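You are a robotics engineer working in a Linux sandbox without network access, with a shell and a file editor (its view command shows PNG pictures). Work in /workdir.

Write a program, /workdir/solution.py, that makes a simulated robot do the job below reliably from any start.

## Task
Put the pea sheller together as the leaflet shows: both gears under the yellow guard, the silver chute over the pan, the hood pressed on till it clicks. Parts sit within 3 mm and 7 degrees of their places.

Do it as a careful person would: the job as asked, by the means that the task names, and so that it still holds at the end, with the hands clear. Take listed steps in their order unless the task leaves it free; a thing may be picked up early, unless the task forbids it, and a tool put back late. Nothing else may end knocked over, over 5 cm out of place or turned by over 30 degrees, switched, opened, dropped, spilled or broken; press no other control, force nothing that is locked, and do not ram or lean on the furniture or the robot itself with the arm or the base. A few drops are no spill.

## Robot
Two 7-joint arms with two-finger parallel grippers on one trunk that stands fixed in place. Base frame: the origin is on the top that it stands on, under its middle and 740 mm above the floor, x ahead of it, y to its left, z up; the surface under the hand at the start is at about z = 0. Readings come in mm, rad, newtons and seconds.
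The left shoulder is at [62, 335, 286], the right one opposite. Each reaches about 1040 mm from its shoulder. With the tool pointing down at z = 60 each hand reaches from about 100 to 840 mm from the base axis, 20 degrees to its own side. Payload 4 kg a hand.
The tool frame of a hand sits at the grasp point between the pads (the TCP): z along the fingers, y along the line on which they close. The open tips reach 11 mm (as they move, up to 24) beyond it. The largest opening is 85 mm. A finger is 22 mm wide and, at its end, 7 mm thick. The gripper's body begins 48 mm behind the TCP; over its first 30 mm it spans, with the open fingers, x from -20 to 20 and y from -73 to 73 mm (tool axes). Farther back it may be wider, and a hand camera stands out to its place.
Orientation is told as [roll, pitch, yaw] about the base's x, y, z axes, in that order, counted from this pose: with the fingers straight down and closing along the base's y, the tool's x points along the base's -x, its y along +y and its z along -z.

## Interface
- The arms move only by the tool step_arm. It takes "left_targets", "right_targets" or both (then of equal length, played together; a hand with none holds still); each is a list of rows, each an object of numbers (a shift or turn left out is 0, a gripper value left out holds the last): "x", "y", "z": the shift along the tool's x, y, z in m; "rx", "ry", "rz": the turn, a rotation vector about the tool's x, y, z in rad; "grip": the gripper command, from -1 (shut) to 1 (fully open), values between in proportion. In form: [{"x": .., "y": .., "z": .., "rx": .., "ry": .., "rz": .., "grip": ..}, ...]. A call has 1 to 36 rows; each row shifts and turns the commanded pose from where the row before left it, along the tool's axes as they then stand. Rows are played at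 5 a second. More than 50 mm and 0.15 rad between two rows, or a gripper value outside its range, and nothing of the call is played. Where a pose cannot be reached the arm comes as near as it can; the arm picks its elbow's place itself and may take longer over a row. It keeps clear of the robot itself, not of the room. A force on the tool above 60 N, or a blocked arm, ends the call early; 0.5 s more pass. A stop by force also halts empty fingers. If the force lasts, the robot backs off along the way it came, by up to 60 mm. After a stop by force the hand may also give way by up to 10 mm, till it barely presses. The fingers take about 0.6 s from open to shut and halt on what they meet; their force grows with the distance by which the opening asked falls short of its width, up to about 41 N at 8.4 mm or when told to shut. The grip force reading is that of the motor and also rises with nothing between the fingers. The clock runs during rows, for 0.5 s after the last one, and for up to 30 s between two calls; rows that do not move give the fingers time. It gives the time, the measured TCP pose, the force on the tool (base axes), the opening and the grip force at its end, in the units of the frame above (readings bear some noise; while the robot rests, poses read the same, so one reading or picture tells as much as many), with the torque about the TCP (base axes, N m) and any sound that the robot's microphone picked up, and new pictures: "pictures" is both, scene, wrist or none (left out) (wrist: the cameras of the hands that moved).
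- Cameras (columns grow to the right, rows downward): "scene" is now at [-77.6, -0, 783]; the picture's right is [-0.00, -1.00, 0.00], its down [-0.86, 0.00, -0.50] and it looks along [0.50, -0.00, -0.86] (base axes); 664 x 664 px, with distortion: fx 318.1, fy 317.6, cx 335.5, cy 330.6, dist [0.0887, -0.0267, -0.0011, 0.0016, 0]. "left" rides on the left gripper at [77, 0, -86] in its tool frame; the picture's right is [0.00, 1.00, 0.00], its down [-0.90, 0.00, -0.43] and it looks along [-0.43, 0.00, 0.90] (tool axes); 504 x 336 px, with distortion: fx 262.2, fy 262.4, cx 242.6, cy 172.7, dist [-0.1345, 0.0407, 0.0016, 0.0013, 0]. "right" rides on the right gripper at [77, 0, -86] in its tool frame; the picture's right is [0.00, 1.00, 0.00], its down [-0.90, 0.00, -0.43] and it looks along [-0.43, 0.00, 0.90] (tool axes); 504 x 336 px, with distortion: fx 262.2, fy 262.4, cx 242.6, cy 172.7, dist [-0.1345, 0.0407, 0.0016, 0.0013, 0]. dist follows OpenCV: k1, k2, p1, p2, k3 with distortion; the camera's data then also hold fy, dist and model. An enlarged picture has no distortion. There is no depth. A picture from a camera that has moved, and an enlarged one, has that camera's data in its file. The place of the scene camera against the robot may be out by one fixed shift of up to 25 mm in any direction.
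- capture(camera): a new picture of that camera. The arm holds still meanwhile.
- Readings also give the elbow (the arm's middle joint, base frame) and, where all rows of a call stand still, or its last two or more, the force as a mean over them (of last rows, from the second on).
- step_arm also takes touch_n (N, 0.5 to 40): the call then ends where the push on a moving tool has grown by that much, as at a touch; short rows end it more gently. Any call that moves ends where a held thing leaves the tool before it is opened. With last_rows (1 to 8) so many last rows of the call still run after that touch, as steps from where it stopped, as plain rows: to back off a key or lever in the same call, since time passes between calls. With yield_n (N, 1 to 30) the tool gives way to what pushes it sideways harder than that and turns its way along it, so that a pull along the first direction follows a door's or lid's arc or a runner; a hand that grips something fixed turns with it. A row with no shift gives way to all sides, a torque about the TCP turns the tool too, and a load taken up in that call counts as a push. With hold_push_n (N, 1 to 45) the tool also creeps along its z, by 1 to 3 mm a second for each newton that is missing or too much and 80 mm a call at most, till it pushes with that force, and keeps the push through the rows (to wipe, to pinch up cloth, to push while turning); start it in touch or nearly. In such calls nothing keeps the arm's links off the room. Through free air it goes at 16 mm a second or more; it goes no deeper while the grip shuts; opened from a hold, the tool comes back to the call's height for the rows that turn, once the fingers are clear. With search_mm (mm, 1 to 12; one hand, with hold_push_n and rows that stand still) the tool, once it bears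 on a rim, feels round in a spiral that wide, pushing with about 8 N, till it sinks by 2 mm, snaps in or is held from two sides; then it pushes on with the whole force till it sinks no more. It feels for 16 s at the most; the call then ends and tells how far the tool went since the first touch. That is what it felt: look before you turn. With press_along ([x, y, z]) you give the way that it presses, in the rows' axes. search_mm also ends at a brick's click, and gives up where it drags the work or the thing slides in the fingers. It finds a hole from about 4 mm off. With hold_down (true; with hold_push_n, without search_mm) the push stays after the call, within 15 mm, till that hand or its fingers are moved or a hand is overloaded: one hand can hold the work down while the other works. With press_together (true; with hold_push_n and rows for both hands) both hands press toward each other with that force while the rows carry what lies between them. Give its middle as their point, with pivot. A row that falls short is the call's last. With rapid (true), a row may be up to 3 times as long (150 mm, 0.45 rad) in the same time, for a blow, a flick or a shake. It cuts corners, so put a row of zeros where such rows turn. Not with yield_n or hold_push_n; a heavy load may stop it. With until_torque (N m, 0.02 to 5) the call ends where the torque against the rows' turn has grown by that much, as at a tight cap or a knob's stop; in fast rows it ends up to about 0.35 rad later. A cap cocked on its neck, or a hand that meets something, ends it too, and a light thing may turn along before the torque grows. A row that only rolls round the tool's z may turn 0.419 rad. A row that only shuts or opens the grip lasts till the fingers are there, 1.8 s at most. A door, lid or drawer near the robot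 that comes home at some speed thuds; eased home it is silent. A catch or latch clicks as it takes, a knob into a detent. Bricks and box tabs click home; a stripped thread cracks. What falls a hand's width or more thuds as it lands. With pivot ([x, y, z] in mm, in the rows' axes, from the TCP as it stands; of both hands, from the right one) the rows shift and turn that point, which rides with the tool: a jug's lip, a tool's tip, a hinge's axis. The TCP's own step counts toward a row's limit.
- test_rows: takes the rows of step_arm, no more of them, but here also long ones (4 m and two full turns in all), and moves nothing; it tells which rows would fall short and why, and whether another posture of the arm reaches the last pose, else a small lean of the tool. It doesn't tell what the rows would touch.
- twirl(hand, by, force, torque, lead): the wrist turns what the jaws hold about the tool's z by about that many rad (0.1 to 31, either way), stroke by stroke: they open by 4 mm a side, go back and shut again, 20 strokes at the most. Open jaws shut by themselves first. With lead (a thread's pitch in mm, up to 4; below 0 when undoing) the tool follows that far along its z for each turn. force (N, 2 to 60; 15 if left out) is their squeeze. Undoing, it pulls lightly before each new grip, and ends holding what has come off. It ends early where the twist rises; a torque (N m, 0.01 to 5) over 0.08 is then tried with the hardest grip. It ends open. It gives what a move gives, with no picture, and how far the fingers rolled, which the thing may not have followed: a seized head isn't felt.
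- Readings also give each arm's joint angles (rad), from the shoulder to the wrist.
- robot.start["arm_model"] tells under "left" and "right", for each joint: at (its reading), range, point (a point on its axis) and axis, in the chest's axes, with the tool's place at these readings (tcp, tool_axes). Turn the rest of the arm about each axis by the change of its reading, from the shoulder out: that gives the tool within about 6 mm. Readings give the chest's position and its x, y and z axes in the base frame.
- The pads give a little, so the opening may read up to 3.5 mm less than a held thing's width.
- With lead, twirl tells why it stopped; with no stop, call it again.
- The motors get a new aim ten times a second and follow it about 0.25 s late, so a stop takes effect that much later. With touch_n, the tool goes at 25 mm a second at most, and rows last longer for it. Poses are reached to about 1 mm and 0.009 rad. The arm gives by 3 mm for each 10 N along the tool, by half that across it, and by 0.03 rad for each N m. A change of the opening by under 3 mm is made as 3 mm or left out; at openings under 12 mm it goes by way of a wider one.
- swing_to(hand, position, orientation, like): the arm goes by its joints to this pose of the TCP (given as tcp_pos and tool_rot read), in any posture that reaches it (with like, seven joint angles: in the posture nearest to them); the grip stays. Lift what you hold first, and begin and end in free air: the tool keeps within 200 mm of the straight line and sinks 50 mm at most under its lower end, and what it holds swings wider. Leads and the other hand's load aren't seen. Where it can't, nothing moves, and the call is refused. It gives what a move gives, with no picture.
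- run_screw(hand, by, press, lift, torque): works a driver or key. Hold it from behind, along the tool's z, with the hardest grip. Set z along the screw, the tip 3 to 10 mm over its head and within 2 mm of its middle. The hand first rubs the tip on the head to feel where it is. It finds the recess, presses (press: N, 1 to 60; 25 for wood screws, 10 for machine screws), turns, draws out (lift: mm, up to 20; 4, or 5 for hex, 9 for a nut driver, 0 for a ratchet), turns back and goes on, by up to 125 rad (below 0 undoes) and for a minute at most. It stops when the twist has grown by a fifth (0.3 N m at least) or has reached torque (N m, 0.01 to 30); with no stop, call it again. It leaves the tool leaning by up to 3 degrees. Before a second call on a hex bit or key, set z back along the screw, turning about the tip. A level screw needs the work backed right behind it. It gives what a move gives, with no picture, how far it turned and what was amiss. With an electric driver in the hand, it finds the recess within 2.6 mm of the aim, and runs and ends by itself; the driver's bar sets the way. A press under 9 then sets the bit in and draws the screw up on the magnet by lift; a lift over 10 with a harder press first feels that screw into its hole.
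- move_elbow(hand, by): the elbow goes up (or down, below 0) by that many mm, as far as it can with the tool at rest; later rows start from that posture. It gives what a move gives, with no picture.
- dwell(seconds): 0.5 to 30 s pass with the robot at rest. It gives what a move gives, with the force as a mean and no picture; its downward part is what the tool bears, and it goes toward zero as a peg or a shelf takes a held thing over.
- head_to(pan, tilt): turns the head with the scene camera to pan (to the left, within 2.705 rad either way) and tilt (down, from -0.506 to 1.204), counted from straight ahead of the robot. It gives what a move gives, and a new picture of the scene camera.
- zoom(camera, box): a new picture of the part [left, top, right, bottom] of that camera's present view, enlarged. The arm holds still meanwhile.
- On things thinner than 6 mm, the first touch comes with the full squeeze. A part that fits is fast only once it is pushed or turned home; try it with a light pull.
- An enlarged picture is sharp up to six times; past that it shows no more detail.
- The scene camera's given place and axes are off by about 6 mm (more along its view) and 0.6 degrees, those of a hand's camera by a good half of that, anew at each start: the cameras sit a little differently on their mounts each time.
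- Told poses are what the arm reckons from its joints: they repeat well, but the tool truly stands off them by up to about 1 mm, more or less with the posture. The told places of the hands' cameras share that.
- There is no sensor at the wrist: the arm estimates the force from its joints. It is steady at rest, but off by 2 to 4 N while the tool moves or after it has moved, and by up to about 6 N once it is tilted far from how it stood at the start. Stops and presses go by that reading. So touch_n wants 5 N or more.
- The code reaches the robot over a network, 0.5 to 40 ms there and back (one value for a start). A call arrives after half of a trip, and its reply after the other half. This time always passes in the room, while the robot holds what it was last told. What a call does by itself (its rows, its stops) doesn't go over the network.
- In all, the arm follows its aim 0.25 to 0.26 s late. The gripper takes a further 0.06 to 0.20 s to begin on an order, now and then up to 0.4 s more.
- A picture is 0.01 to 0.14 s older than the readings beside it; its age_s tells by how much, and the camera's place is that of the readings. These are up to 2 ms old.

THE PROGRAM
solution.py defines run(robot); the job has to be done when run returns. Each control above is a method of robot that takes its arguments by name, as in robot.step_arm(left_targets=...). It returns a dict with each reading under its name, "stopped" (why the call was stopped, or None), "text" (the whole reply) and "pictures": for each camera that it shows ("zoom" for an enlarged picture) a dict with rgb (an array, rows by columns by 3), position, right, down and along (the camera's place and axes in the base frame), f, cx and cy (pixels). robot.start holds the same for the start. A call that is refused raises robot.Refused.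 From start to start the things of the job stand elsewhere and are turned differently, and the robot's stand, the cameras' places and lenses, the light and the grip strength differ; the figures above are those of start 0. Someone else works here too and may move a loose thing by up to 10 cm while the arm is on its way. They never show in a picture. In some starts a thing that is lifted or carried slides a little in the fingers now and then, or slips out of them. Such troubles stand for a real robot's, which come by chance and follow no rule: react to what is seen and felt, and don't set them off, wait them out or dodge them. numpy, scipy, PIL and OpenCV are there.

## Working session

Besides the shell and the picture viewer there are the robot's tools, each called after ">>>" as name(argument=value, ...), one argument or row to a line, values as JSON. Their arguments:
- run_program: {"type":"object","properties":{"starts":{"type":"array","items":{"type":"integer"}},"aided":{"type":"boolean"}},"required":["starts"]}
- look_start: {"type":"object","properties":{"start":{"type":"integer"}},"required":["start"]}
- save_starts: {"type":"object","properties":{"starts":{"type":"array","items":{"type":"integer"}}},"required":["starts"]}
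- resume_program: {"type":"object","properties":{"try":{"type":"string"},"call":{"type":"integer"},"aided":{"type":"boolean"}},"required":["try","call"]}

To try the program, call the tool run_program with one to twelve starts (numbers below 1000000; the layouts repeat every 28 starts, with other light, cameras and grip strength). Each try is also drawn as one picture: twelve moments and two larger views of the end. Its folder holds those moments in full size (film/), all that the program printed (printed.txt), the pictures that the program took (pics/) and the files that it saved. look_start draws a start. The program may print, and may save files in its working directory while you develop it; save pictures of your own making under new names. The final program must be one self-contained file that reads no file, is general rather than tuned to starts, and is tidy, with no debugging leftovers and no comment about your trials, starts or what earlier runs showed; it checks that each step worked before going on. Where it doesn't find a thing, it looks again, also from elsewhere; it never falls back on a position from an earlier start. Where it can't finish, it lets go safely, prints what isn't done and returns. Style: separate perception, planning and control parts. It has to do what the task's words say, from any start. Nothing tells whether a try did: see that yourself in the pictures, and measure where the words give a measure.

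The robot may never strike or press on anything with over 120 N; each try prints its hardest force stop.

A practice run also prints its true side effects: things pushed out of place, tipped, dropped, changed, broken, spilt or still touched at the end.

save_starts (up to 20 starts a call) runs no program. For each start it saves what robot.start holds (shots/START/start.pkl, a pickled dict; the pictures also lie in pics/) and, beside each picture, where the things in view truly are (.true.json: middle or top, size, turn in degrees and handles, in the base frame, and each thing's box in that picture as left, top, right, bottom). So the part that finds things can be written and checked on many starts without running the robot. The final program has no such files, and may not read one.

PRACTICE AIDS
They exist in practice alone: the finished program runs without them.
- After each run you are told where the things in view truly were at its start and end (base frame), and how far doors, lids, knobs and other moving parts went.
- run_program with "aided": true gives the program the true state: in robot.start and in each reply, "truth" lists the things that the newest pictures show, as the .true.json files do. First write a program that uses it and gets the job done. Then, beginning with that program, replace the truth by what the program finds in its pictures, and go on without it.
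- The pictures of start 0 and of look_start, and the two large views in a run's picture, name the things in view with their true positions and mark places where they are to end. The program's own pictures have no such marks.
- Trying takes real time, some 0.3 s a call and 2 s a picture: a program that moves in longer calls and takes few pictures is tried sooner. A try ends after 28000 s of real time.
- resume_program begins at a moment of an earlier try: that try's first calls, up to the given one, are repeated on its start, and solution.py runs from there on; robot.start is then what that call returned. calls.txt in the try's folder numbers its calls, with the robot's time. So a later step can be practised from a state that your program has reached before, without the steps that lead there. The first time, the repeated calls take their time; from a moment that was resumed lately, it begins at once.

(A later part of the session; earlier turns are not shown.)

```bash
cd /workdir && python dev/sum.py 015
```

```text
24: pea:r44p2 bro:r0 bro:l0 cra:r22* cra:r5 nyl:l0 [fingers did not close on nylon bearing.]@140 nyl:l0x2 pla:l55*s0.4 way_out@197 pla:r0 pre:l0x2 hul:r0 fee:l0 probe@287 gea:r0 hoo:l0 P15 P25 P35 <snap> P45 DONE cpu 58 sim522.7
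26: pea:r0 bro:r0 [fingers did not close on bronze bearing.]@67 bro:r0x2 cra:r22* <thud> [crank roller slipped out of fingers.]@117 cra:r22* cra:l5 nyl:l0x2 pla:r44* pla:l0 pre:r0 pre:l0 hul:l0 fee:r0 gea:r0 hoo:r0 [hood slipped out of fingers.]@336 hoo:r0 P15 <snap> P25 DONE cpu 85 sim584.6
27: pea:l0 bro:r0 bro:l0 cra:r22* cra:l5 nyl:r0x2 pla:r0 pre:r0 pre:l0 hul:r0 fee:r0 <thud> [feed chute slipped out of fingers.]@252 face@258 gea:l11 [left hand fell short of where it was sent.]@272x2 gea:l0 hoo:l22 P15 P25 <snap> P35 DONE cpu 62 sim490.1
60: pea:r0 bro:r0 <thud> [bronze bearing slipped out of fingers.]@69 face@75 bro:r0*p1x9 STOPPED cpu 86 sim306.7
62: pea:r0 [pea pan slipped out of fingers.]@50 pea:r0 bro:r0 bro:l11 cra:r12 nyl:l0x2 pla:r0*p1 pla:r0 pre:r0x2 hul:r0 probe@249 fee:l0 gea:l0 <thud> [gear guard slipped out of fingers.]@281 [gear guard is not where it was seen.]@290x2 gea:l33*p1 way_out@331 gea:r0 hoo:r0 P15 <snap> P25 DONE cpu 92 sim587.8
63: pea:r0 bro:r0 [fingers did not close on bronze bearing.]@68 bro:r0 bro:r0* bro:r0 cra:l12 nyl:r0x2 pla:r5 pre:l0x2 hul:l0 fee:r11 gea:r0 hoo:r0 P15 <snap> P25 DONE cpu 61 sim462.3
65: pea:r22 probe@55 bro:l0 bro:r0 cra:r12 nyl:l0 nyl:r0 pla:l11 [plain roller sits badly in fingers.]@166 pla:l0 pre:r0x2 hul:l0 fee:l0 gea:r0 hoo:l55* way_out@312 hoo:r0 P15 P25 <snap> P35 DONE cpu 73 sim544.1
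68: pea:r0 bro:r0 [bronze bearing slipped out of fingers.]@68 bro:l0 bro:r0 cra:r22* cra:r5 nyl:r0 nyl:l0 pla:r55*p1 pla:r0 pre:l0 [pressure block slipped out of fingers.]@228 pre:l0x2 hul:r0 fee:l0 gea:l11* gea:l0 hoo:l0 probe@354 P15 P25 P35 <snap> P45 DONE cpu 69 sim578.5
71: pea:r0 [pea pan slipped out of fingers.]@52 pea:r0 bro:r0 <thud> [bronze bearing slipped out of fingers.]@86 face@92 lookx4 bro:l33*p1 bro:l0 [bronze bearing slipped out of fingers.]@156 bro:r0x2 cra:r22* cra:r5 nyl:l0 nyl:r0 pla:l22* pla:l0 <thud> [plain roller slipped out of fingers.]@295 pla:l0 pre:r0 pre:l0 hul:r0 fee:r0 gea:r0 hoo:r33p2 P15 <snap> P25 DONE cpu 132 sim663.6
73: pea:l33p2 bro:l0 <thud> [bronze bearing slipped out of fingers.]@69 bro:r0 bro:l0 cra:r33* cra:r5 nyl:r0 nyl:l0 pla:r0 pre:r0x2 hul:r0 fee:l0 gea:l0 hoo:l0 P15 <snap> P25 DONE cpu 54 sim475.0
76: lookx4 pea:l0 bro:r0 bro:r11 cra:r33*p1 cra:r5 nyl:r0 nyl:l0 pla:l0 lookx2 pre:r11x2 [pressure block won't keep still in fingers.]@294 pre:r0 hul:r0 fee:r0 gea:l0 hoo:r0 probe@394 P15 P25 P35 <snap> P45 DONE cpu 163 sim665.0
78: pea:r0 bro:l0 [bronze bearing slipped out of fingers.]@71 face@77 bro:r0 bro:l0*p1x10 STOPPED cpu 58 sim320.2
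```

```bash
cd /workdir && grep -n "" runs/015_start60/log.txt | sed -n 38,125p | cut -c1-230
```

```text
38:  73.5 #53     refine frame 0.49 [0.1  0.3  0.57] [-0.01  0.03  0.11]
39:  75.4 #54     travel right True to [489.94 -99.47  63.67] off [ 0.36 -0.55 -0.47] 0.1 w 57.2
40:  76.7 #55     feel True off [ 0.66 -0.45  1.53] F [-1.7  0.5  3.4]
41:  76.7 #55  release 
42:  79.2 #57     travel right True to [ 490.   -100.42  109.9 ] off [ 0.  -0.1 -0.8] 0.1 w 65.2
43:  79.2 #58     locate_seated pea pan 0.88 shown 0.94 at [ 491.26 -100.06   34.95] err [ 0.26 -2.06 -0.05] yaw -0.0 tilt 0.3/0 off [ 0.69 -0.22  0.21]
44:  79.2 #58  fit ==== 1 bronze bearing
45:  85.1 #61     travel right True to [ 326.21 -146.57  117.2 ] off [-0.51 -0.65 -0.3 ] 0.3 w 41.2
46:  85.1 #62     locate_near bronze bearing 0.94 shown 1.00 at [ 325.83 -146.53    7.  ] err [-0.17 -1.53  0.  ] yaw 0.4 tilt 0.0/0 moved 0.4
47:  85.1 #63  pick right bronze bearing final=True pinch 0 lean 0 skew 0.0 open 41
48:  86.3 #64     travel right True to [ 325.83 -146.53  102.2 ] off [ 0.18 -0.18 -0.4 ] 0.3 w 41.2
49:  89.8 #65     feel True off [ 0.18 -0.28 -0.3 ] F [-0.2  0.7  0.7]
50:  92.3 #67     travel right True to [ 325.7  -147.02   52.3 ] off [ 0.  -0.3  0.1] 0.0 w 18.8
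51:  92.3 #67     pick width 18.8/18.9 q [ 0.92  0.53  0.43  2.26 -0.51  0.45 -0.05]
52:  93.7 #69     STOP stopped in row 5 (right hand): the held thing left the tool; the commanded pose is now the measured one [('right_force', [-1.5, 0.0, -0.3])]
53:  93.7 #69     EXTRA {'heard': 'thud', 'stopped in row 5 (right hand)': 'the held thing left the tool; the commanded pose is now the measured one'}
54:  93.7 #69     travel right False to [444.5  -31.35 187.99] off [-119.39 -117.17   11.71] 88.8 w 10.0
55:  93.7 #69  PRINT Setback: the bronze bearing slipped out of the fingers.
56:  93.7 #69  recover 
57:  93.7 #69  survey 
58:  96.9 #71     travel right True to [ 481.79 -285.9   521.91] off [ 0.01 -0.22  0.19] 0.1 w 10.0
59:  96.9 #75     overview None
60:  96.9 #75     locate_near frame 0.79 shown 0.89 at [490.57 -56.57  73.07]  moved 0.2
61:  96.9 #75     discover_leaflet [747.32 285.52   0.01] -0.11 
62:  96.9 #75     discover missing {}
63:  96.9 #75     discover missing {'bronze bearing': 1}
64:  96.9 #75  face 
65: 104.3 #77     travel right True to [424.29 -29.07 214.61] off [ 0.11  0.05 -0.11] 0.2 w 10.0
66: 104.3 #78     locate_seated bronze bearing 0.19 shown 0.83 at [444.58 -31.34  92.49] err [-56.42 -93.34  85.49] yaw 73.9 tilt 2.8/0 off [ 0.09  0.07 -0.3 ]
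67: 104.3 #78  survey 
68: 108.5 #80     travel right True to [ 481.79 -285.9   521.91] off [ 0.31 -0.12 -0.01] 0.1 w 10.0
69: 108.5 #84     overview None
70: 108.5 #84     locate_near frame 0.78 shown 0.88 at [490.53 -56.62  73.26]  moved 0.1
71: 108.5 #84     discover_leaflet [747.29 285.48   0.01] -0.11 
72: 108.5 #84     discover missing {}
73: 108.5 #84     discover missing {'bronze bearing': 1}
74: 108.5 #84  search 
75: 108.5 #84     discover missing {} bronze bearing [ 330. -134.    9.] err [-0.2  -2.49 -0.56] yaw -19.9 tilt 90.0/90;
76: 123.1 #87     travel right True to [ 329.8  -134.49  117.2 ] off [-0.5  -0.23  0.1 ] 0.2 w 50.8
77: 123.1 #88     locate_near bronze bearing 0.87 shown 1.00 at [ 330.13 -134.4     9.44] err [ 0.13 -2.4  -0.56] yaw 18.3 tilt 90.0/90 moved 0.4
78: 123.1 #88     locate_lying bronze bearing 0.87 shown 1.00 at [ 330.13 -134.4     9.44] err [ 0.13 -2.4  -0.56] yaw 18.5 tilt 90.0/90
79: 123.1 #89  pick right bronze bearing final=False pinch 1 lean 0 skew 0.0 open 51
80: 127.2 #90     travel right True to [ 330.13 -134.4   102.2 ] off [-0.33  0.78 -0.  ] 0.4 w 50.8
81: 130.9 #91     feel True off [-0.13  0.88 -0.2 ] F [-1.6 -1.1  0.8]
82: 133.8 #93     travel right True to [ 329.9  -133.52   51.8 ] off [-0.2  0.  -0.6] 0.0 w 28.8
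83: 133.8 #93     pick width 28.8/28.7 q [ 0.74  0.53  0.15  2.21 -0.18  0.41  1.08]
84: 133.8 #93  lay_down 
85: 134.8 #95     travel right True to [ 315.  -145.    52.2] off [-0.2   0.28  0.  ] 0.3 w 28.8
86: 134.8 #96     locate_held bronze bearing 0.88 shown 0.89 at [ 315.58 -144.87   35.71] err [ 0.58 -1.87  0.71] yaw 0.1 tilt 89.4/90 slid [-0.22  0.78 -1.23] [0.01 0.35 0.3 ]
87: 136.1 #97     travel right True to [ 314.18 -144.69   40.92] off [-0.68  0.27 -0.22] 0.2 w 28.8
88: 138.1 #98     STOP stopped in row 6 (right hand): the force on the tool changed by as much as was asked; the commanded pose now lies on the row's line, as far along as the tool got [('right_force', [-1.6, 0.6, 1.7])]
89: 138.1 #98     EXTRA {'stopped in row 6 (right hand)': "the force on the tool changed by as much as was asked; the commanded pose now lies on the row's line, as far along as the tool got"}
90: 138.1 #98     feel False off [0.1  0.4  1.59] F [-1.6  0.6  1.7]
91: 138.1 #98  release 
92: 140.5 #100    travel right True to [ 313.5  -144.02   86.7 ] off [-0.7 -0.1  0.4] 0.0 w 49.2
93: 144.9 #102    travel right True to [ 315.  -145.   117.2] off [ 0.   -0.62  0.4 ] 0.3 w 49.2
94: 144.9 #103    locate_near bronze bearing 0.86 shown 1.00 at [ 314.   -144.79    9.44] err [-0.   -1.79 -0.56] yaw -80.3 tilt 90.0/90 moved 1.0
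95: 144.9 #103    locate_lying bronze bearing 0.86 shown 1.00 at [ 314.   -144.79    9.44] err [-0.   -1.79 -0.56] yaw -80.1 tilt 90.0/90
96: 144.9 #104 pick right bronze bearing final=False pinch 1 lean 0 skew 0.0 open 51
97: 147.7 #105    travel right True to [ 314.   -144.79  102.2 ] off [ 0.3  -0.43 -0.3 ] 0.3 w 49.2
98: 151.2 #106    feel True off [ 0.1  -0.13 -0.1 ] F [-1.   1.   1.5]
99: 154.2 #108    travel right True to [ 314.   -144.92   52.2 ] off [-0.1  0.3 -0.1] 0.0 w 28.8
100: 154.2 #108    pick width 28.8/28.7 q [ 0.7   0.5   0.1   2.27 -0.14  0.37  1.1 ]
101: 154.2 #108 lay_down 
102: 154.9 #110    travel right True to [ 315.  -145.    52.2] off [ 0.3   0.18 -0.2 ] 0.3 w 28.8
103: 154.9 #111    locate_held bronze bearing 0.94 shown 0.87 at [ 315.7  -144.29   29.83] err [ 0.7  -1.29  0.83] yaw -13.2 tilt 89.4/90 slid [0.46 0.48 4.47] [ 0.49  0.45 -0.15]
104: 156.2 #112    travel right True to [ 314.35 -145.29   46.61] off [-0.05 -0.13  0.09] 0.2 w 28.8
105: 158.2 #113    STOP stopped in row 6 (right hand): the force on the tool changed by as much as was asked; the commanded pose now lies on the row's line, as far along as the tool got [('right_force', [-1.0, -0.2, 1.8])]
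106: 158.2 #113    EXTRA {'stopped in row 6 (right hand)': "the force on the tool changed by as much as was asked; the commanded pose now lies on the row's line, as far along as the tool got"}
107: 158.2 #113    feel False off [0.3  0.3  1.53] F [-1.  -0.2  1.8]
108: 158.2 #113 release 
109: 160.9 #115    travel right True to [ 314.6  -145.12   92.1 ] off [-0.4 -0.2  0.2] 0.0 w 49.2
110: 165.1 #117    travel right True to [ 315.  -145.   117.2] off [0.1  0.28 0.2 ] 0.1 w 49.2
111: 165.1 #118    locate_near bronze bearing 0.88 shown 1.00 at [ 315.34 -145.33    9.44] err [ 0.34 -1.33 -0.56] yaw 85.3 tilt 90.0/90 moved 0.5
112: 165.1 #118    locate_lying bronze bearing 0.88 shown 1.00 at [ 315.34 -145.33    9.44] err [ 0.34 -1.33 -0.56] yaw 85.3 tilt 90.0/90
113: 165.1 #119 pick right bronze bearing final=False pinch 1 lean 0 skew 0.0 open 51
114: 167.9 #120    travel right True to [ 315.34 -145.33  102.2 ] off [-0.24  0.21  0.1 ] 0.1 w 49.2
115: 171.6 #121    feel True off [0.16 0.01 0.1 ] F [-1.2  0.4  1. ]
116: 174.7 #123    travel right True to [ 315.5  -145.32   52.4 ] off [ 0.2 -0.1  0.3] 0.0 w 28.8
117: 174.7 #123    pick width 28.8/28.7 q [ 0.71  0.5   0.11  2.27 -0.14  0.38  1.09]
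118: 174.7 #123 lay_down 
119: 175.5 #125    travel right True to [ 315.  -145.    52.2] off [ 0.4  -0.52  0.3 ] 0.1 w 28.8
120: 175.5 #126    locate_held bronze bearing 0.89 shown 0.91 at [ 316.15 -145.1    35.17] err [ 0.15 -1.1   1.17] yaw 75.1 tilt 89.9/90 slid [ 0.44  0.69 -0.42] [0.19 0.11 0.24]
121: 177.2 #127    travel right True to [ 314.23 -145.41   41.77] off [0.37 0.09 0.03] 0.3 w 28.8
122: 179.3 #128    STOP stopped in row 6 (right hand): the force on the tool changed by as much as was asked; the commanded pose now lies on the row's line, as far along as the tool got [('right_force', [-0.5, 0.6, 2.2])]
123: 179.3 #128    EXTRA {'stopped in row 6 (right hand)': "the force on the tool changed by as much as was asked; the commanded pose now lies on the row's line, as far along as the tool got"}
124: 179.3 #128    feel False off [-0.1  0.4  1.6] F [-0.5  0.6  2.2]
125: 179.3 #128 release 
```

```bash
cd /workdir && cat src/30_perception.py
```

```text
# =============================================================================================
# Perception: finding the drawings in pictures
# =============================================================================================

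SURE = .5       # the score from which a sighting counts
CLEAR = .63     # and from which there is no need to look for a better one


def ramp(value, zero, one):
    return np.clip((value - zero) / (one - zero), 0, 1)


def hues_of(rgb):
    """Logarithms of red against green, of blue against green and of the brightness."""
    red, green, blue = np.moveaxis(rgb.astype(np.float32) + 4, -1, 0)
    return np.log(np.array([red / green, blue / green, (red + green + blue) / 3]))


def quartered(image):
    return cv2.resize(image, None, fx=1 / 4, fy=1 / 4, interpolation=cv2.INTER_AREA)


def grey(red, blue):
    return ramp(np.abs(red), .3, .18) * ramp(np.abs(blue + .04), .34, .22)


PAINTS = {
    'red': lambda red, blue, light: ramp(red, .2, .45) * ramp(red + blue, -.05, .2),
    'green': lambda red, blue, light: ramp(red, .06, -.06) * ramp(blue + .2 * red, .02, -.08),
    'yellow': lambda red, blue, light: ramp(blue, -.12, -.3) * ramp(red, -.08, .03) * ramp(red, .8, .6)
    * ramp(light, -1.5, -1),
    'wood': lambda red, blue, light: ramp(blue, -.1, -.22) * ramp(red, -.02, .08) * ramp(red, .7, .5),
    'white': lambda red, blue, light: grey(red, blue) * ramp(light, -1.1, -.6),
    'silver': lambda red, blue, light: grey(red, blue),
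    'shade': lambda red, blue, light: np.ones_like(light),
    'black': lambda red, blue, light: grey(red, blue) * ramp(light, -.1, -.45),
}


class View:
    """A picture without distortion, the camera that took it, and the known bodies in it."""

    def __init__(self, rgb, f, middle, camera, hiders=(), light=None):
        self.rgb, self.f, self.middle, self.camera = rgb, f, np.array(middle, float), camera
        self.hiders = list(hiders)
        self.light = np.median(hues_of(rgb[::8, ::8])[2]) if light is None else light
        self._paints = {}

    @property
    def eye(self):
        return self.camera[:3, 3]

    def pixels(self, points):
        local = apply(inverse(self.camera), points)
        return local[..., :2] / np.maximum(local[..., 2:], 1) * self.f + self.middle

    def points_at(self, pixels, on, normal=Z):
        """Where the pixels' rays meet the plane through the point 'on'."""
        rays = np.insert((pixels - self.middle) / self.f, 2, 1, axis=-1) @ self.camera[:3, :3].T
        return self.eye + rays * np.abs(((on - self.eye) @ normal) / (rays @ normal))[..., None]

    def grain(self, point):
        """Millimetres per pixel at a point."""
        return apply(inverse(self.camera), point)[2] / self.f

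    def crop(self, point, radius, grain):
        """The view round a point, resampled to that many millimetres per pixel."""
        scale, half = self.grain(point) / grain, int(radius / grain)
        shift = half - self.pixels(point) * scale
        source = cv2.GaussianBlur(self.rgb, (0, 0), .45 / scale) if scale < .7 else self.rgb
        rgb = cv2.warpAffine(source, np.c_[np.eye(2) * scale, shift], (2 * half + 1,) * 2,
                             borderMode=cv2.BORDER_REPLICATE)
        return View(rgb, self.f * scale, self.middle * scale + shift, self.camera, self.hiders, self.light)

    def shows(self, points):
        """Which points lie in the picture with nothing before them."""
        pixels = self.pixels(points)
        shown = np.all((pixels > 2) & (pixels < np.array(self.rgb.shape[1::-1]) - 3), axis=1)
        return shown & in_sight(points, self.eye, self.hiders)

    def tones(self):
        return cv2.GaussianBlur((255 * (self.rgb / 255) ** .7).astype(np.float32), (0, 0), .8)

    def hues(self):
        return hues_of(cv2.GaussianBlur(self.rgb, (0, 0), 1))

    def paint(self, name):
        """How well each pixel goes with a colour."""
        if name not in self._paints:
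            self._paints[name] = PAINTS[name](self.hues[0], self.hues[1], self.hues[2] - self.light)
        return self._paints[name]

    def slopes(self):
        return [cv2.Sobel(self.tones, cv2.CV_32F, *order) / 8 for order in ((1, 0), (0, 1))]

    def texture(self):
        """The products xx, yy and xy of the sharp edges' unit normals, at a quarter of the size."""
        right, down = self.slopes
        products = np.stack([np.sum(a * b, axis=2) for a, b in ((right, right), (down, down), (right, down))], axis=2)
        power = products[..., :1] + products[..., 1:2] + 1e-6
        return quartered(products / power * ramp(np.sqrt(power), 5, 14))

    def strokes(self):
        """For eight directions, how surely an edge that faces that way runs through or near each pixel."""
        right, down = self.slopes
        maps = []
        for angle in np.arange(8) * np.pi / 8:
            c, s = np.float32(np.cos(angle)), np.float32(np.sin(angle))
            across, along = np.linalg.norm(c * right + s * down, axis=2), np.linalg.norm(c * down - s * right, axis=2)
            line = np.zeros((3, 3), np.uint8)
            line[1 + round(s), 1 + round(c)] = line[1 - round(s), 1 - round(c)] = 1
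            ridge = ramp(across - along, 1, 6) * (across >= cv2.dilate(across, line))
            maps.append(np.maximum.reduce([weight * cv2.dilate(ridge, np.ones((size, size), np.uint8))
                                           for size, weight in ((1, 1), (3, .75), (5, .25))]))
        return np.array(maps)


def in_sight(points, eye, bodies):
    """Which points none of the bodies hides from the eye."""
    shown = np.ones(len(points), bool)
    rays = points - eye
    for body in bodies:
        nearest = np.clip(rays @ (body.centre - eye) / np.sum(rays * rays, axis=1), 0, 1)
        test = shown & (np.linalg.norm(eye + rays * nearest[:, None] - body.centre, axis=1) < body.shape.radius)
        if test.any():
            shown[test] = ~body.hides(points[test], eye, body.blur)
    return shown


def outline(view, shape, at, most):
    """The edge points of a shape that a view shows, their pixels, the directions across the edges there,
    and what share they are of all that face the camera."""
    points, tangents = shape.edges_seen(apply(inverse(at), view.eye), most)
    shown = view.shows(apply(at, points))
    pixels = view.pixels(apply(at, points[shown]))
    along = unit(view.pixels(apply(at, points[shown] + .5 * tangents[shown])) - pixels)
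    return points[shown], pixels, along[:, ::-1] * (-1, 1), shown.sum() / max(len(shown), 1)


def painted(view, shape, at, most):
    """For each colour of a shape, the pixels at which a view should show it."""
    points, paints = shape.skin_seen(apply(inverse(at), view.eye), most)
    points = apply(at, points)
    shown = view.shows(points)
    pixels = np.round(view.pixels(points)).astype(int)
    groups = {name: pixels[shown & (paints == name)] for name in shape.paints}
    return {name: group for name, group in groups.items() if len(group) > 3}


def nearest_edges(view, pixels, across, reach):
    """How far across each pixel the best edge within reach lies, and how clear it is."""
    steps = np.arange(-reach - 2, reach + 3)
    lines = pixels[:, None] + across[:, None] * steps[:, None]
    profile = 0
    for side in range(-2, 3):
        at = (lines + side * across[:, None, ::-1] * (1, -1)).astype(np.float32)
        profile += cv2.remap(view.tones, at[..., 0], at[..., 1], cv2.INTER_LINEAR, borderMode=cv2.BORDER_REPLICATE) / 5
    slope = np.linalg.norm(profile[:, 2:] - profile[:, :-2], axis=2) / 2
    middle = slope[:, 1:-1]
    peaks = (middle >= slope[:, :-2]) & (middle > slope[:, 2:]) & (middle > 2)
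    merit = peaks * np.sqrt(middle) * np.exp(-.5 * (steps[2:-2] / (.6 * reach)) ** 2)
    rows, best = np.arange(len(pixels)), merit.argmax(axis=1)
    before, peak, after = (slope[rows, best + k] for k in range(3))
    offsets = steps[2:-2][best] + .5 * (before - after) / np.minimum(before - 2 * peak + after, -1e-6)
    found = merit[rows, best] > 0
    return np.where(found, offsets, 0), found * np.minimum(peak / 8, 1)


def adjust(shape, views, placing, spread, reaches, start=0):
    """The unknowns x that best lay the shape, at the pose placing(x, view), onto the edges in all views.
    The unknowns are expected near zero, within their spread."""
    spread = np.array(spread, float)
    x = np.zeros(len(spread)) + start
    for reach in reaches:
        matches, weights, scales = [], [], []
        for view in views:
            at = placing(x, view)
            points, pixels, across, _ = outline(view, shape, at, 900)
            if len(points):
                span = max(2, int(reach / view.grain(apply(at, shape.middle))))
                offsets, clearness = nearest_edges(view, pixels, across, span)
                matches.append((view, points, pixels + across * offsets[:, None], across))
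                weights.append(clearness)
                scales.append(np.full(len(points), .4 * span))
        if not matches:
            break

        def misses(trial):
            return np.concatenate([np.sum((view.pixels(apply(placing(trial, view), points)) - targets) * across, axis=1)
                                   for view, points, targets, across in matches])
        miss, weights, scales = misses(x), np.concatenate(weights), np.concatenate(scales)
        slopes = np.array([(misses(x + probe / 1000) - miss) * 1000 for probe in np.diag(spread)]).T
        step = np.zeros(len(x))
        for _ in range(6):
            trusted = slopes.T * weights / (1 + ((miss + slopes @ step) / scales) ** 2) ** 2 / 2
            step = np.linalg.solve(trusted @ slopes + np.eye(len(x)), -trusted @ miss - x / spread)
        x = x + step * spread
    return x


@dataclass(eq=False)
class Sighting:
    pose: np.ndarray
    score: float = 0.0
    shown: float = 0.0      # the share of its outline that nothing hides
    colours: int = 0        # how many of its colours could be checked


def judge(view, shape, at):
    """How well a shape at a pose accounts for what the view shows there."""
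    _, pixels, across, shown = outline(view, shape, at, 600)
    spots = painted(view, shape, at, 80)
    colours = [view.paint(name)[spots[name][:, 1], spots[name][:, 0]].mean() for name in spots]
    if len(pixels) < 12 or not colours:
        return Sighting(at)
    slack = np.hypot(.7, .35 / view.grain(apply(at, shape.middle)))
    offsets, clearness = nearest_edges(view, pixels, across, int(2 * slack + 1))
    edges = np.mean(ramp(clearness, .1, .6) * np.exp(-.5 * (offsets / slack) ** 2))
    return Sighting(at, edges * ramp(min(colours), 0, .65) * ramp(shown, .05, .3), shown, len(set(spots) - {'shade'}))


def refine(view, shape, guess, spread, reach, axes=np.eye(3)):
    """Fit a shape that is near a guess; spread bounds the shifts and turns of its middle in the given axes."""
    pivot = pose(apply(guess, shape.middle), axes)
    rest = inverse(pivot) @ guess
    finest = np.clip(2.5 * view.grain(pivot[:3, 3]), .5, reach)
    x = adjust(shape, [view], lambda x, _: pivot @ nudge(x) @ rest, spread, np.geomspace(reach, finest, 6))
    return judge(view, shape, pivot @ nudge(x) @ rest)


def coarse_grain(shape):
    return max(.75, shape.radius / 40)


def turn_steps(shape, span):
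    """Angles up to span either way, close enough together for a search."""
    count = int(np.ceil(span * shape.radius / (2.8 * coarse_grain(shape))))
    return np.arange(-count, count + 1) * span / max(count, 1)


def locate(view, shape, guesses, reach, spread, axes=np.eye(3)):
    """The best sighting of a shape within reach (across and down the picture) of any of the guesses, which
    share about one middle. They are slid in the plane of the first two axes; the best few are then fitted."""
    middle, grain = apply(guesses[0], shape.middle), coarse_grain(shape)
    size = np.linalg.norm(shape.verts - shape.middle, axis=1).max()
    patch = view.crop(middle, 1.3 * size + np.max(reach) + 6 * grain, grain)
    span = (np.ones(2) * reach / grain).astype(int)

    def slide(maps, pixels, *first):
        windows = sliding_window_view(maps, 2 * span[::-1] + 1, axis=(-2, -1))
        column, row = np.clip(np.round(pixels).astype(int) - span, 0, len(patch.rgb) - 2 * span - 1).T
        return windows[(*first, row, column)].sum(axis=0) / (len(pixels) + 4)
    ranked = []
    for guess in guesses:
        _, pixels, across, _ = outline(patch, shape, guess, 260)
        colours = [slide(patch.paint(name), spots) for name, spots in painted(patch, shape, guess, 40).items()]
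        if len(pixels) > 10 and colours:
            facing = np.round(np.arctan2(across[:, 1], across[:, 0]) * 8 / np.pi).astype(int) % 8
            merit = slide(patch.strokes, pixels, facing) * (.3 + np.mean(colours, axis=0))
            shift = np.array(np.unravel_index(merit.argmax(), merit.shape)[::-1]) - span
            start = apply(guess, shape.middle)
            moved = patch.points_at(patch.pixels(start) + shift, start, axes[:, 2]) - start
            ranked.append((merit.max(), shifted(guess, moved)))
    ranked.sort(key=lambda entry: -entry[0])
    best, tried = Sighting(guesses[0]), []
    for merit, guess in ranked:
        if len(tried) == 4 or merit < max(.3, .82 * ranked[0][0]):
            break
        if all(angle_between(guess, other) > .2 or gap_between(guess, other) > 3 * grain for other in tried):
            tried.append(guess)
            best = max(best, refine(view, shape, guess, spread, 2.8 * grain, axes), key=lambda seen: seen.score)
    return best


def lying_spread(kind):
    """How far a thing may be off its resting pose: rollers may lean on something, and the frame is first seen
    by a camera whose height is still in doubt."""
    if kind is FRAME:
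        return 15, 15, 15, .0003, .0003, .2
    return (10, 10, 4, .06, .06, .2) if kind in (PLAIN, CRANK) else (10, 10, .5, .005, .005, .2)


def grounded(view, kind, seen):
    """A sighting, slid along the line of sight onto the table or the board if it all but rests there."""
    down, twin = kind.down_of(seen.pose)
    middle = apply(seen.pose, kind.shape.middle)
    level = turned_about(seen.pose, middle, rotvec_of(rotation_between(twin[:3, :3] @ down, -Z)))
    lift = min(np.array([0, BOARD_TOP]) - apply(level, kind.shape.verts)[:, 2].min(), key=abs)
    if kind is FRAME or abs(lift) > 5 or angle_between(level, seen.pose) > .09:
        return seen
    ray = middle - view.eye
    level = shifted(level, ray * lift / ray[2])
    return replace(seen, pose=level) if judge(view, kind.shape, level).score > seen.score - .2 else seen


def likelihood(kind, seen):
    """What speaks for a sighting against others: a good fit, of much of a big thing, that lies in a usual way."""
    fullness = .15 * seen.colours + .3 * seen.shown + .2 * np.log(kind.shape.radius / 40)
    return seen.score * (.6 + fullness) - .14 * (not kind.lies_ready(seen.pose))


def likeliest(view, kind, sightings):
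    return grounded(view, kind, max(sightings, key=functools.partial(likelihood, kind)))


def locate_lying(view, kind, point, reach, downs, floor):
    """Look for a kind of thing near a point, lying any way round with one of these sides down."""
    sightings = []
    for _, group in itertools.groupby(downs, lambda down: tuple(down) if kind.readiness(down) > .99 else None):
        guesses = []
        for down in group:
            alike = sum(down @ twin[:3, :3] @ down > .99 for twin in kind.twins)
            middle = view.points_at(view.pixels(point), apply(kind.resting(down, 0, 0, 0, floor), kind.shape.middle))
            guesses += [kind.resting(down, *middle[:2], yaw, floor)
                        for yaw in turn_steps(kind.shape, np.pi / alike)[1:]]
        sightings.append(locate(view, kind.shape, guesses, reach, lying_spread(kind)))
    return likeliest(view, kind, sightings)


def blobs(view, kind, floor, allowed, most):
    """Points over a floor where the view shows unexplained corners in a kind's colour, the likeliest first."""
    shape = kind.shape
    height = apply(kind.resting(kind.downs[0], 0, 0, 0, floor), shape.middle)
    grain = view.grain(view.points_at(np.array(view.rgb.shape[1::-1]) / 2, height))
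    size = min(shape.step * np.sqrt(shape.paints[shape.paint].sum()), 1.2 * shape.radius) / grain / 4
    colour, texture = quartered(view.paint(shape.paint)), view.texture
    rows, columns = np.nonzero(cv2.dilate(texture.sum(axis=2), np.ones((9, 9), np.uint8)) > .05)
    points = view.points_at(np.c_[columns, rows] * 4 + 1.5, Z * (floor + 1))
    free = np.zeros_like(colour)
    free[rows, columns] = allowed(points) & in_sight(points, view.eye, view.hiders)
    xx, yy, xy = np.moveaxis(cv2.GaussianBlur(texture * free[..., None], (0, 0), size / 2), -1, 0)
    corners = np.maximum(xx + yy - np.hypot(xx - yy, 2 * xy), 0)
    likely = np.sqrt(corners * size) * cv2.GaussianBlur(colour * free, (0, 0), size / 2.5)
    peaks = (likely >= cv2.dilate(likely, np.ones((int(size) | 3,) * 2, np.uint8))) & (likely > .12)
    rows, columns = np.nonzero(peaks)
    order = np.argsort(-likely[rows, columns])[:most]
    return view.points_at(np.c_[columns, rows][order] * 4 + 1.5, height)


def overlap(view, *pair):
    """Whether two bodies would take up much the same place in a view."""
    return any(other.hides(2 * apply(one.pose, thinned(one.shape.skin, 150)) - view.eye, view.eye, 2).mean() > .5
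               for one, other in (pair, pair[::-1]))


def discover(view, wanted, allowed, floor=0.0, anyhow=False, claims=()):
    """The wanted things that a view shows, up to so many of each kind, lying as they usually do or 'anyhow'.
    Where several kinds fit one thing the fullest fit has it; 'claims' are earlier sightings that compete for it."""
    wanted, claims, hiders, tried, found = dict(wanted), list(claims), view.hiders, [], []

    def scan(kind):
        downs = [down for down in kind.downs if anyhow or kind.readiness(down) > .99]
        for point in blobs(view, kind, floor, functools.partial(allowed, kind), wanted[kind] + 5):
            if sum(other is kind and seen.score > CLEAR and seen.shown > .75 for other, seen in claims) >= wanted[kind]:
                return
            if all(other is not kind or np.linalg.norm(point - spot) > 6 for other, spot in tried):
                tried.append((kind, point))
                claims.append((kind, locate_lying(view, kind, point, 7 + .45 * kind.shape.radius, downs, floor)))

    for least in (CLEAR, CLEAR, SURE, SURE):
        for kind in wanted:
            if wanted[kind] > sum(other is kind and seen.score > least for other, seen in claims):
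                scan(kind)
        for kind, seen in sorted(claims, key=lambda claim: -likelihood(*claim)):
            thing = Thing(kind.shape, seen.pose, 3, kind)
            if wanted[kind] > 0 and seen.score + .05 * seen.colours > least + .05:
                claims.remove((kind, seen))
                if not any(overlap(view, thing, other) for other in found):
                    wanted[kind] -= 1
                    found.append(thing)
        view.hiders = hiders + found
    return found


def discover_leaflet(view, allowed):
    """The leaflet's pose, or None. Its sheet is found as a patch of printed paper, and then fitted by its border."""
    blank = cv2.morphologyEx(cv2.blur(view.rgb, (3, 3)), cv2.MORPH_CLOSE, np.ones((35, 35), np.uint8))
    red, blue, light = hues_of(quartered(blank))
    ink = cv2.GaussianBlur(ramp(light - hues_of(quartered(view.rgb))[2], .05, .15), (0, 0), 4)
    bright = ramp(light - np.percentile(light, 99), -.4, -.2) * ramp(light - view.light, .1, .3)
    paper = np.pad(grey(red, blue) * bright * ramp(ink, .03, .15), 1)
    corners = LEAFLET.shape.prisms[0].verts[[0, 1, 4]]
    across, up = (grid.reshape(-1, 1) for grid in np.meshgrid(*[np.linspace(-.06, 1.06, 10)] * 2))
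    sheet = corners[0] + across * (corners[2] - corners[0]) + up * (corners[1] - corners[0])
    inside = ((np.abs(across - .5) < .5) & (np.abs(up - .5) < .5))[:, 0]
    weights = np.where(inside, 1 / inside.sum(), -1 / (~inside).sum())

    def paper_at(points):
        column, row = np.moveaxis(np.clip(view.pixels(points) / 4 + 1, 0, np.array(paper.shape[::-1]) - 1), -1, 0)
        return paper[row.astype(int), column.astype(int)]
    spots = np.stack(np.meshgrid(np.arange(0, 1100, 15.), np.arange(-800, 800, 15.), 0.), axis=-1).reshape(-1, 3)
    spots = spots[allowed(spots) & (paper_at(spots + Z * sheet[:, 2].mean()) > .3)]
    if not len(spots):
        return None
    yaws = np.arange(90) * np.pi / 45
    merits = np.array([paper_at(spots[:, None] + apply(planar(0, 0, yaw), sheet)) @ weights for yaw in yaws])
    if merits.max() < .6:
        return None
    yaw, spot = np.unravel_index(merits.argmax(), merits.shape)
    blank = View(blank, view.f, view.middle, view.camera, view.hiders, view.light)
    return refine(blank, LEAFLET.shape, planar(*spots[spot, :2], yaws[yaw]), (15, 15, .1, 3e-4, 3e-4, .05), 14).pose


def lookalikes(kind, at):
    """The pose, and those that a poor view may have taken for it."""
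    if kind is GUARD:
        return [at, at @ pose(kind.shape.centre) @ HALF_TURN @ pose(-kind.shape.centre)]
    if kind is CRANK:
        return [at, at @ pose(rotation=turn(X * (np.pi + np.sign(at[2, 1]) * .164)))]
    return [at]


def turned_about(at, point, rotvec):
    return pose(point, turn(rotvec)) @ pose(-point) @ at


def locate_near(view, kind, at, reach):
    """Look for a lying thing that was last seen at a pose."""
    middle = apply(at, kind.shape.middle)
    guesses = [[turned_about(alike, middle, Z * yaw) for yaw in turn_steps(kind.shape, .3)]
               for alike in lookalikes(kind, at)]
    return likeliest(view, kind, [locate(view, kind.shape, group, reach, lying_spread(kind)) for group in guesses])


def locate_held(view, kind, tool, grip):
    """Look for a part between the pads, where it may have slid or swung since it was at 'grip' in the tool's axes."""
    axes, pads = tool[:3, :3], apply(tool, 16 * Z)
    alikes = lookalikes(kind, tool @ grip) if kind is GUARD else [tool @ grip]

    def within(swing, slides):
        guesses = [shifted(turned_about(alike, pads, axes[:, 1] * angle), axes[:, 2] * slide)
                   for alike in alikes for angle in turn_steps(kind.shape, swing) for slide in slides]
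        return locate(view, kind.shape, guesses, (1.5, 4 + 14 * swing), (3, .4, 3, .015, .1, .015), axes)
    near, far = within(.07, (0, 2)), within(.45, (0, -3, 3, 6, 9))
    return far if far.score > near.score + .02 + .3 * angle_between(far.pose, near.pose) else near


def locate_seated(view, kind, seat):
    """Look for a part at its seat or, if it isn't plainly there, caught above it. A crank may still be swinging."""
    shape = PLAIN.shape if kind is CRANK else kind.shape
    spread = (1, 1, 1, .02, .02, .02)
    home = refine(view, shape, seat, spread, 2)
    caught = locate(view, shape, [shifted(seat, Z * height) for height in range(4, 65, 4)], 3, spread)
    return caught if caught.score > home.score + .15 else home


def calibrate(views, frame, spread):
    """The frame's pose, and the hand camera's error on its mount, from that camera's views of the frame."""
    spread, corners = np.r_[spread, 3.5, 3.5, 3.5, .008, .008, .008], thinned(FRAME.shape.verts, 20)
    rough = [(view, locate_near(view, FRAME, frame, 18)) for view in views]

    def placing(x, view):
        return view.camera @ inverse(nudge(x[6:])) @ inverse(view.camera) @ frame @ nudge(x[:6])

    def misses(x):
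        gaps = [view.pixels(apply(placing(x, view), corners)) - view.pixels(apply(seen.pose, corners))
                for view, seen in rough if seen.score > SURE]
        return np.r_[np.ravel(gaps) / 3, x / spread]
    start = least_squares(misses, np.zeros(12), x_scale=spread).x
    x = adjust(FRAME.shape, views, placing, spread, (3, 2.5, 2, 1.5, 1, 1, .7), start)
    score = np.mean([judge(view, FRAME.shape, placing(x, view)).score for view in views])
    return frame @ nudge(x[:6]), nudge(x[6:]), score


def stitched(tiles):
    """One view from enlarged pictures that a camera took from one place."""
    f = max(tile.f for tile in tiles)
    corners = [(np.array([(0, 0), tile.rgb.shape[1::-1]]) - tile.middle) * f / tile.f for tile in tiles]
    lo, hi = np.min(corners, axis=(0, 1)), np.max(corners, axis=(0, 1))
    rgb = np.zeros((*(hi - lo).astype(int)[::-1], 3), np.uint8)
    for tile in tiles:
        scale = f / tile.f
        cv2.warpAffine(tile.rgb, np.c_[np.eye(2) * scale, -lo - scale * tile.middle], rgb.shape[1::-1], rgb,
                       cv2.INTER_CUBIC, cv2.BORDER_TRANSPARENT)
    return View(rgb, f, -lo, tiles[0].camera, tiles[0].hiders)
```

```bash
cd /workdir && cat dev/replay.py dev/mock.py; cat dev/lib.py; cat dev/stress.sh; cat dev/t9.py dev/t10.py
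```

```text
from cases import *
from t2 import calls
_load=lib._load
from mock import Mock
from why import topview
import collections
def replay(run,call=None,index=None):
    st=pickle.load(open(f'/workdir/runs/{run}/start.pkl','rb')); rob=Mock(0,st); job=lib.Job(rob); states=[]
    for f in glob.glob(f'/workdir/runs/{run}/state*.pkl'): states.append((int(f.split('state')[-1][:-4]),next(_load(f))))
    states.sort(key=lambda s:s[0]); S=[s for i,s in states if (i<=index if index is not None else s[0]<=call)]
    if S:
        n,frame,job.bench.loose,job.bench.seated,ground,job.scout.cameras.errors=S[-1]; [a.correct(b) for a,b in zip(job.arms,job.scout.cameras.errors.pop('bias',np.zeros((2,3))))]; job.bench.frame,job.bench.ground=Body(frame.shape,frame.pose),list(ground); call=call or n
    else:
        c=cases(run,['calibrate'])[-1]; job.bench.frame=Body(FRAME.shape,c[3][0]); job.bench.ground+=list(apply(c[3][0],FRAME.shape.prisms[0].verts)[:,:2]); l=cases(run,['discover_leaflet'])[0][3]; job.bench.loose=[Thing(LEAFLET.shape,l,8,LEAFLET)]
    for k,name,kw,r in calls(run):
        if k<=call and 'left_tcp_pos' in r:
            for a in job.arms+list(rob.arms.values()): a.read(r); a.aim=a.tool
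    return job
def explain(job,f):
    """why traces fail"""
    P=job.planner; C=collections.Counter(); o=P.trace
    def trace(arm,joints,way,obstacles,width=None,load=None,margin=0.):
        r=o(arm,joints,way,obstacles,width,load,margin)
        if r is None:
            why='?'
            for i,tool in enumerate([t for a,b in zip(way,way[1:]) for t in between(a,b,30,.15)]):
                q=arm.chain.follow(joints,tool)
                if q is None: why='reach q=%s'%joints.round(1); break
                if arm.chain.slack(q)<.03<arm.chain.slack(joints): why='limit j%d'%(np.abs(q[:,None]-arm.chain.limits).min(1).argmin()+1); break
                if not P.limbs_clear(arm,q,obstacles): why='limbs '+('room' if not P.limbs_clear(arm,q,[]) else [getattr(getattr(b,'kind',None),'name','body') for b in obstacles if not P.limbs_clear(arm,q,[b])][0]); break
                if width is not None and P.hand_clearance(tool,width,obstacles+[arm.foot],load,150)<margin: why='hand '+([getattr(getattr(b,'kind',None),'name','body') for b in obstacles+[arm.foot] if P.hand_clearance(tool,width,[b],load,150)<margin]+['floor'])[0]; break
                joints=q
            C[arm.name[0],f'm{margin:.0f}',why if len(C)<12 else why.split(' q=')[0]]+=1
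        else: C[arm.name[0],f'm{margin:.0f}','ok']+=1
        return r
    P.trace=trace
    for nm in('can_seat','opening_for','can_hold','carry','spots'):
        def mk(nm):
            oo=getattr(P,nm)
            def g(*a,**k):
                r=oo(*a,**k)
                if nm=='spots': r=list(itertools.islice(r,12))
                C[a[0].name[0],nm,bool(r)]+=1; return r
            setattr(P,nm,g)
        mk(nm)
    t0=time.process_time(); r=f(); print('  ->',bool(r),'%.1fs'%(time.process_time()-t0),'; '.join(f'{" ".join(map(str,k))}:{v}' for k,v in sorted(C.items(),key=str)))
    for nm in('trace','can_seat','opening_for','can_hold','carry','spots'): delattr(P,nm)
    return r
from lib import *
import lib, traceback
from colours2 import KN,truth_pose
LAY=pickle.load(open('/workdir/dev/layouts.pkl','rb'))
class Mock:
    class Refused(Exception): pass
    def __init__(s,n,st=None):
        s.start=st or pickle.load(open(f'/workdir/shots/{n}/start.pkl','rb')); s.arms={h:Arm(h,s.start) for h in HANDS}; s.t=0; s.calls=0; s.tests=0; s.swings=0; s.job=None; s.minclear=99
        for a in s.arms.values(): a.tool=a.chain.forward(a.joints)[0]
    def reply(s):
        r=dict(stopped=None,text='',t=s.t)
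        for h,a in s.arms.items():
            r.update({h+'_tcp_pos':a.tool[:3,3],h+'_tool_rot':Rotation.from_matrix(a.tool[:3,:3]@TOOL_DOWN.T).as_euler('xyz'),h+'_joint angles':a.joints,h+'_gripper_width':a.width,h+'_force':[0,0,0],h+'_grip_force':0})
        return r
    def step_arm(s,left_targets=None,right_targets=None,**kw):
        s.calls+=1; n=0
        for h,rows in (('left',left_targets),('right',right_targets)):
            a=s.arms[h]; T=a.tool; assert rows is None or 0<len(rows)<=36; n=max(n,len(rows or []))
            for r in rows or []:
                d=np.array([r.get(k,0) for k in('x','y','z','rx','ry','rz')])*[1000,1000,1000,1,1,1]
                assert np.linalg.norm(d[:3])<=50 and np.linalg.norm(d[3:])<=.15,d
                if 'grip' in r: a.width=(r['grip']+1)*42.5; a.width=max(a.width,getattr(s,'block',0)); s.t+=.4
                if np.abs(d).max()>0:
                    T=T@nudge(d); q=a.chain.follow(a.joints,T)
                    if q is None: print('   MOCK: out of reach',h,a.joints,T[:3,3])
                    else: a.joints,a.tool=q,T
        s.t+=.2*n+.5
        return s.reply()
    def swing_to(s,hand,position,orientation,like):
        a=s.arms[hand]; s.swings+=1; a.joints=np.array(like); a.tool=a.chain.forward(a.joints)[0]; s.t+=5; return s.reply()
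    def test_rows(s,**kw): s.tests+=1; return dict(text='every row is in reach')
def real_state(n):
    """the latest real survey of a layout"""
    from cases import _load
    for f in sorted(glob.glob('/workdir/runs/*/state0.pkl'),reverse=True):
        if int(f.split('start')[1].split('/')[0])%28==n: return next(_load(f)),pickle.load(open(f.replace('state0','start'),'rb'))
    return None,None
def resurvey(n):
    """state of the latest real run of a layout, with the survey done anew by the present code"""
    f=f'/tmp/resurvey{n}.pkl'
    from cases import _load
    if os.path.exists(f): return next(_load(f))
def install(job,rob,n,verbose):
    L=LAY[n]; b=job.bench; sc=job.scout; S=resurvey(n) or real_state(n)[0]
    def find_frame():
        sc.overview(); b.frame=Body(FRAME.shape,S[1].pose if S else planar(*L['frame'])); b.ground+=list(apply(b.frame.pose,FRAME.shape.prisms[0].verts)[:,:2])
        lt=[t for t in L['things'] if t['name']=='leaflet']; l=L['leaflet']
        if S: b.loose+=[t for t in S[2] if t.kind is LEAFLET]
        elif lt: b.loose.append(Thing(LEAFLET.shape,planar(*lt[0]['centre'][:2],np.radians(lt[0]['yaw'])),6,LEAFLET))
        else: b.loose.append(Thing(LEAFLET.shape,planar(*l[:2,3],yaw_of(l)) if l is not None and l[1,3]>150 and n!=24 else planar(*((570,-385,-1.57) if n==7 else (818,280,.1) if n==24 else (740,330,0))),6,LEAFLET))
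        return True
    def survey():
        sc.overview()
        if len(b.loose)<3 and not b.seated:
            for t in (S[2] if S else []):
                if t.kind is not LEAFLET: b.add(t.kind,t.pose)
            for t in L['things']:
                if KN[t['name']] in PARTS and (not S or (b.missing(KN[t['name']]) and all(np.linalg.norm(x.centre-t['centre'])>15 for x in b.loose))): b.add(KN[t['name']],truth_pose(t))
            for r in L['rest'] if not S else []: b.add(REST,r)
    sc.find_frame=find_frame; sc.survey=survey; sc.search=lambda *a:None
    class V: pass
    def view(*a,**k): v=V(); v.hiders=b.bodies(); return v
    sc.cameras.overview=sc.cameras.close_up=view
    lib.locate_near=lambda v,k,at,r:Sighting(at,1,1); lib.calibrate=lambda v,f,s:(f,np.eye(4),1); lib.likelihood=lambda k,s:1
    lib.locate_held=lambda v,k,t,g:Sighting(t@g,1,1); lib.refine=lambda v,s,g,*a:Sighting(g,1,1); lib.locate_seated=lambda v,k,at:Sighting(at,1,1)
    job.rig.press=lambda a,n:setattr(job.rig,'heard','snap')
    pick=job.pick
    def p2(tr):
        rob.block=tr.grasp.pinch.width; t=tr.thing.pose@tr.grasp.closing
        job.log.append(f"{tr.thing.kind.name[:5]}:{tr.arm.name[0]}{np.degrees(lean_of(t)):.0f}"+('' if tr.final else '*')+(f"p{tr.thing.kind.pinches.index(tr.grasp.pinch)}" if tr.grasp.pinch is not tr.thing.kind.pinches[0] else '')+(f"s{angle_between(tr.grasp.held,tr.grasp.closing):.1f}" if angle_between(tr.grasp.held,tr.grasp.closing)>.05 else ''))
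        if verbose: print(job.log[-1],tr.opening,t[:3,3],tr.arm.joints,'t',rob.t,'cpu',time.process_time())
        pick(tr); rob.block=0
    job.pick=p2; job.log=[]
if __name__=='__main__':
  for n in eval(sys.argv[1]):
    rob=Mock(n,real_state(n)[1]); t0=time.process_time(); out=[]; J=lib.Job
    def mk(r):
        j=J(r); install(j,r,n,len(sys.argv)>2); rob.job=j; return j
    lib.Job=mk; lib.print=lambda *a:(out.append(' '.join(map(str,a))) or (len(sys.argv)>2 and print(*a))) if 'put together' not in str(a[0]) else None
    try: lib.run(rob)
    except Exception: out.append(traceback.format_exc()[-900:])
    lib.Job=J
    print(n,f'sim {rob.t:.0f} cpu {time.process_time()-t0:.0f} calls {rob.calls} tests {rob.tests} sw {rob.swings}',' '.join(rob.job.log),'|',*dict.fromkeys(out),flush=True)
import sys,glob,pickle,json,time; sys.path.insert(0,'/workdir/dev')
import os
src=''.join(open(f).read() for f in sorted(glob.glob('/workdir/src/*.py')))
open('/tmp/all_src.py','w').write(src)
exec(compile(src,'/tmp/all_src.py','exec'))
from show import grid
np.set_printoptions(precision=2,suppress=True,linewidth=200)
export OMP_NUM_THREADS=1 OPENBLAS_NUM_THREADS=1; cd /workdir/dev; rm -f /tmp/stress_*
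(python stress.py "list($1)[0::2]" ${2:-0} > /tmp/a.txt 2>&1 & python stress.py "list($1)[1::2]" ${2:-0} > /tmp/b.txt 2>&1; wait); cat /tmp/a.txt /tmp/b.txt | sort -n -s -k1,1 | awk '!/\| \|$/{print} {c+=$5;e+=$7} END{print NR,"runs cpu",c/NR,"extra",e/NR}'
from replay import *
from stress import make
from mock import *
ims=[]
for f in sorted(glob.glob('/tmp/stress_*.state')):
    seed,i=map(int,f[12:-6].split('_'))
    if len(sys.argv)>1 and seed not in eval(sys.argv[1]): continue
    n=seed%28; rob=Mock(n,real_state(n)[1]); job=Job(rob); b=job.bench; _,fr,b.loose,b.seated,g=next(lib._load(f)); b.frame=Body(fr.shape,fr.pose); b.ground=list(g)
    for a in job.arms: job.rig.settle(a)
    P=job.planner; step=STEPS[i]; t=b.known(step.kind)[0]; pk=list(P.picks([t]))
    print(seed,t.kind.name,t.centre,dict(collections.Counter((p[1].name[0],t.kind.pinches.index(p[3].pinch)) for p in pk)))
    explain(job,lambda:P.indirect(pk)); im=topview(job,[t]); c=t.centre; u,v=int(400-c[1]*.62),int(740-c[0]*.62)
    ims.append(cv2.resize(np.pad(im,((200,200),(200,200),(0,0)),constant_values=255)[v:v+400,u:u+400][50:350,50:350],(390,390),interpolation=cv2.INTER_CUBIC))
grid(ims,min(4,len(ims)),1,gamma=1)
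from replay import *
from mock import *
def load(seed,i):
    n=seed%28; rob=Mock(n,real_state(n)[1]); job=Job(rob); b=job.bench; _,fr,b.loose,b.seated,g=next(lib._load(f'/tmp/stress_{seed}_{i}.state')); b.frame=Body(fr.shape,fr.pose); b.ground=list(g)
    for a in job.arms: job.rig.settle(a)
    return job,job.planner,b.known(STEPS[i].kind)[0]
if __name__=='__main__':
  for seed in (104,110):
    job,P,t=load(seed,3)
    for c,arm,th,g in P.picks([t]):
        o=P.opening_for(arm,th,g)
        if o:
            tool=th.pose@g.closing; obs=P.obstacles(arm,th); look=backed(tool,90)
            print(seed,arm.name,'lean',round(np.degrees(lean_of(tool))),tool[:3,0],'floor %.1f'%P.hand_clearance(tool,g.pinch.width,[]),'reach',np.linalg.norm(apply(tool,arm.chain.wrist)-arm.chain.shoulder).round())
            if seed==110:
                for path,q in itertools.islice(P.routes(arm,arm.joints,arm.tool,look,obs+[th],o),2):
                    q2=P.trace(arm,q,[look,tool,shifted(tool,25*Z)],obs); print('     ',q,q2)
```

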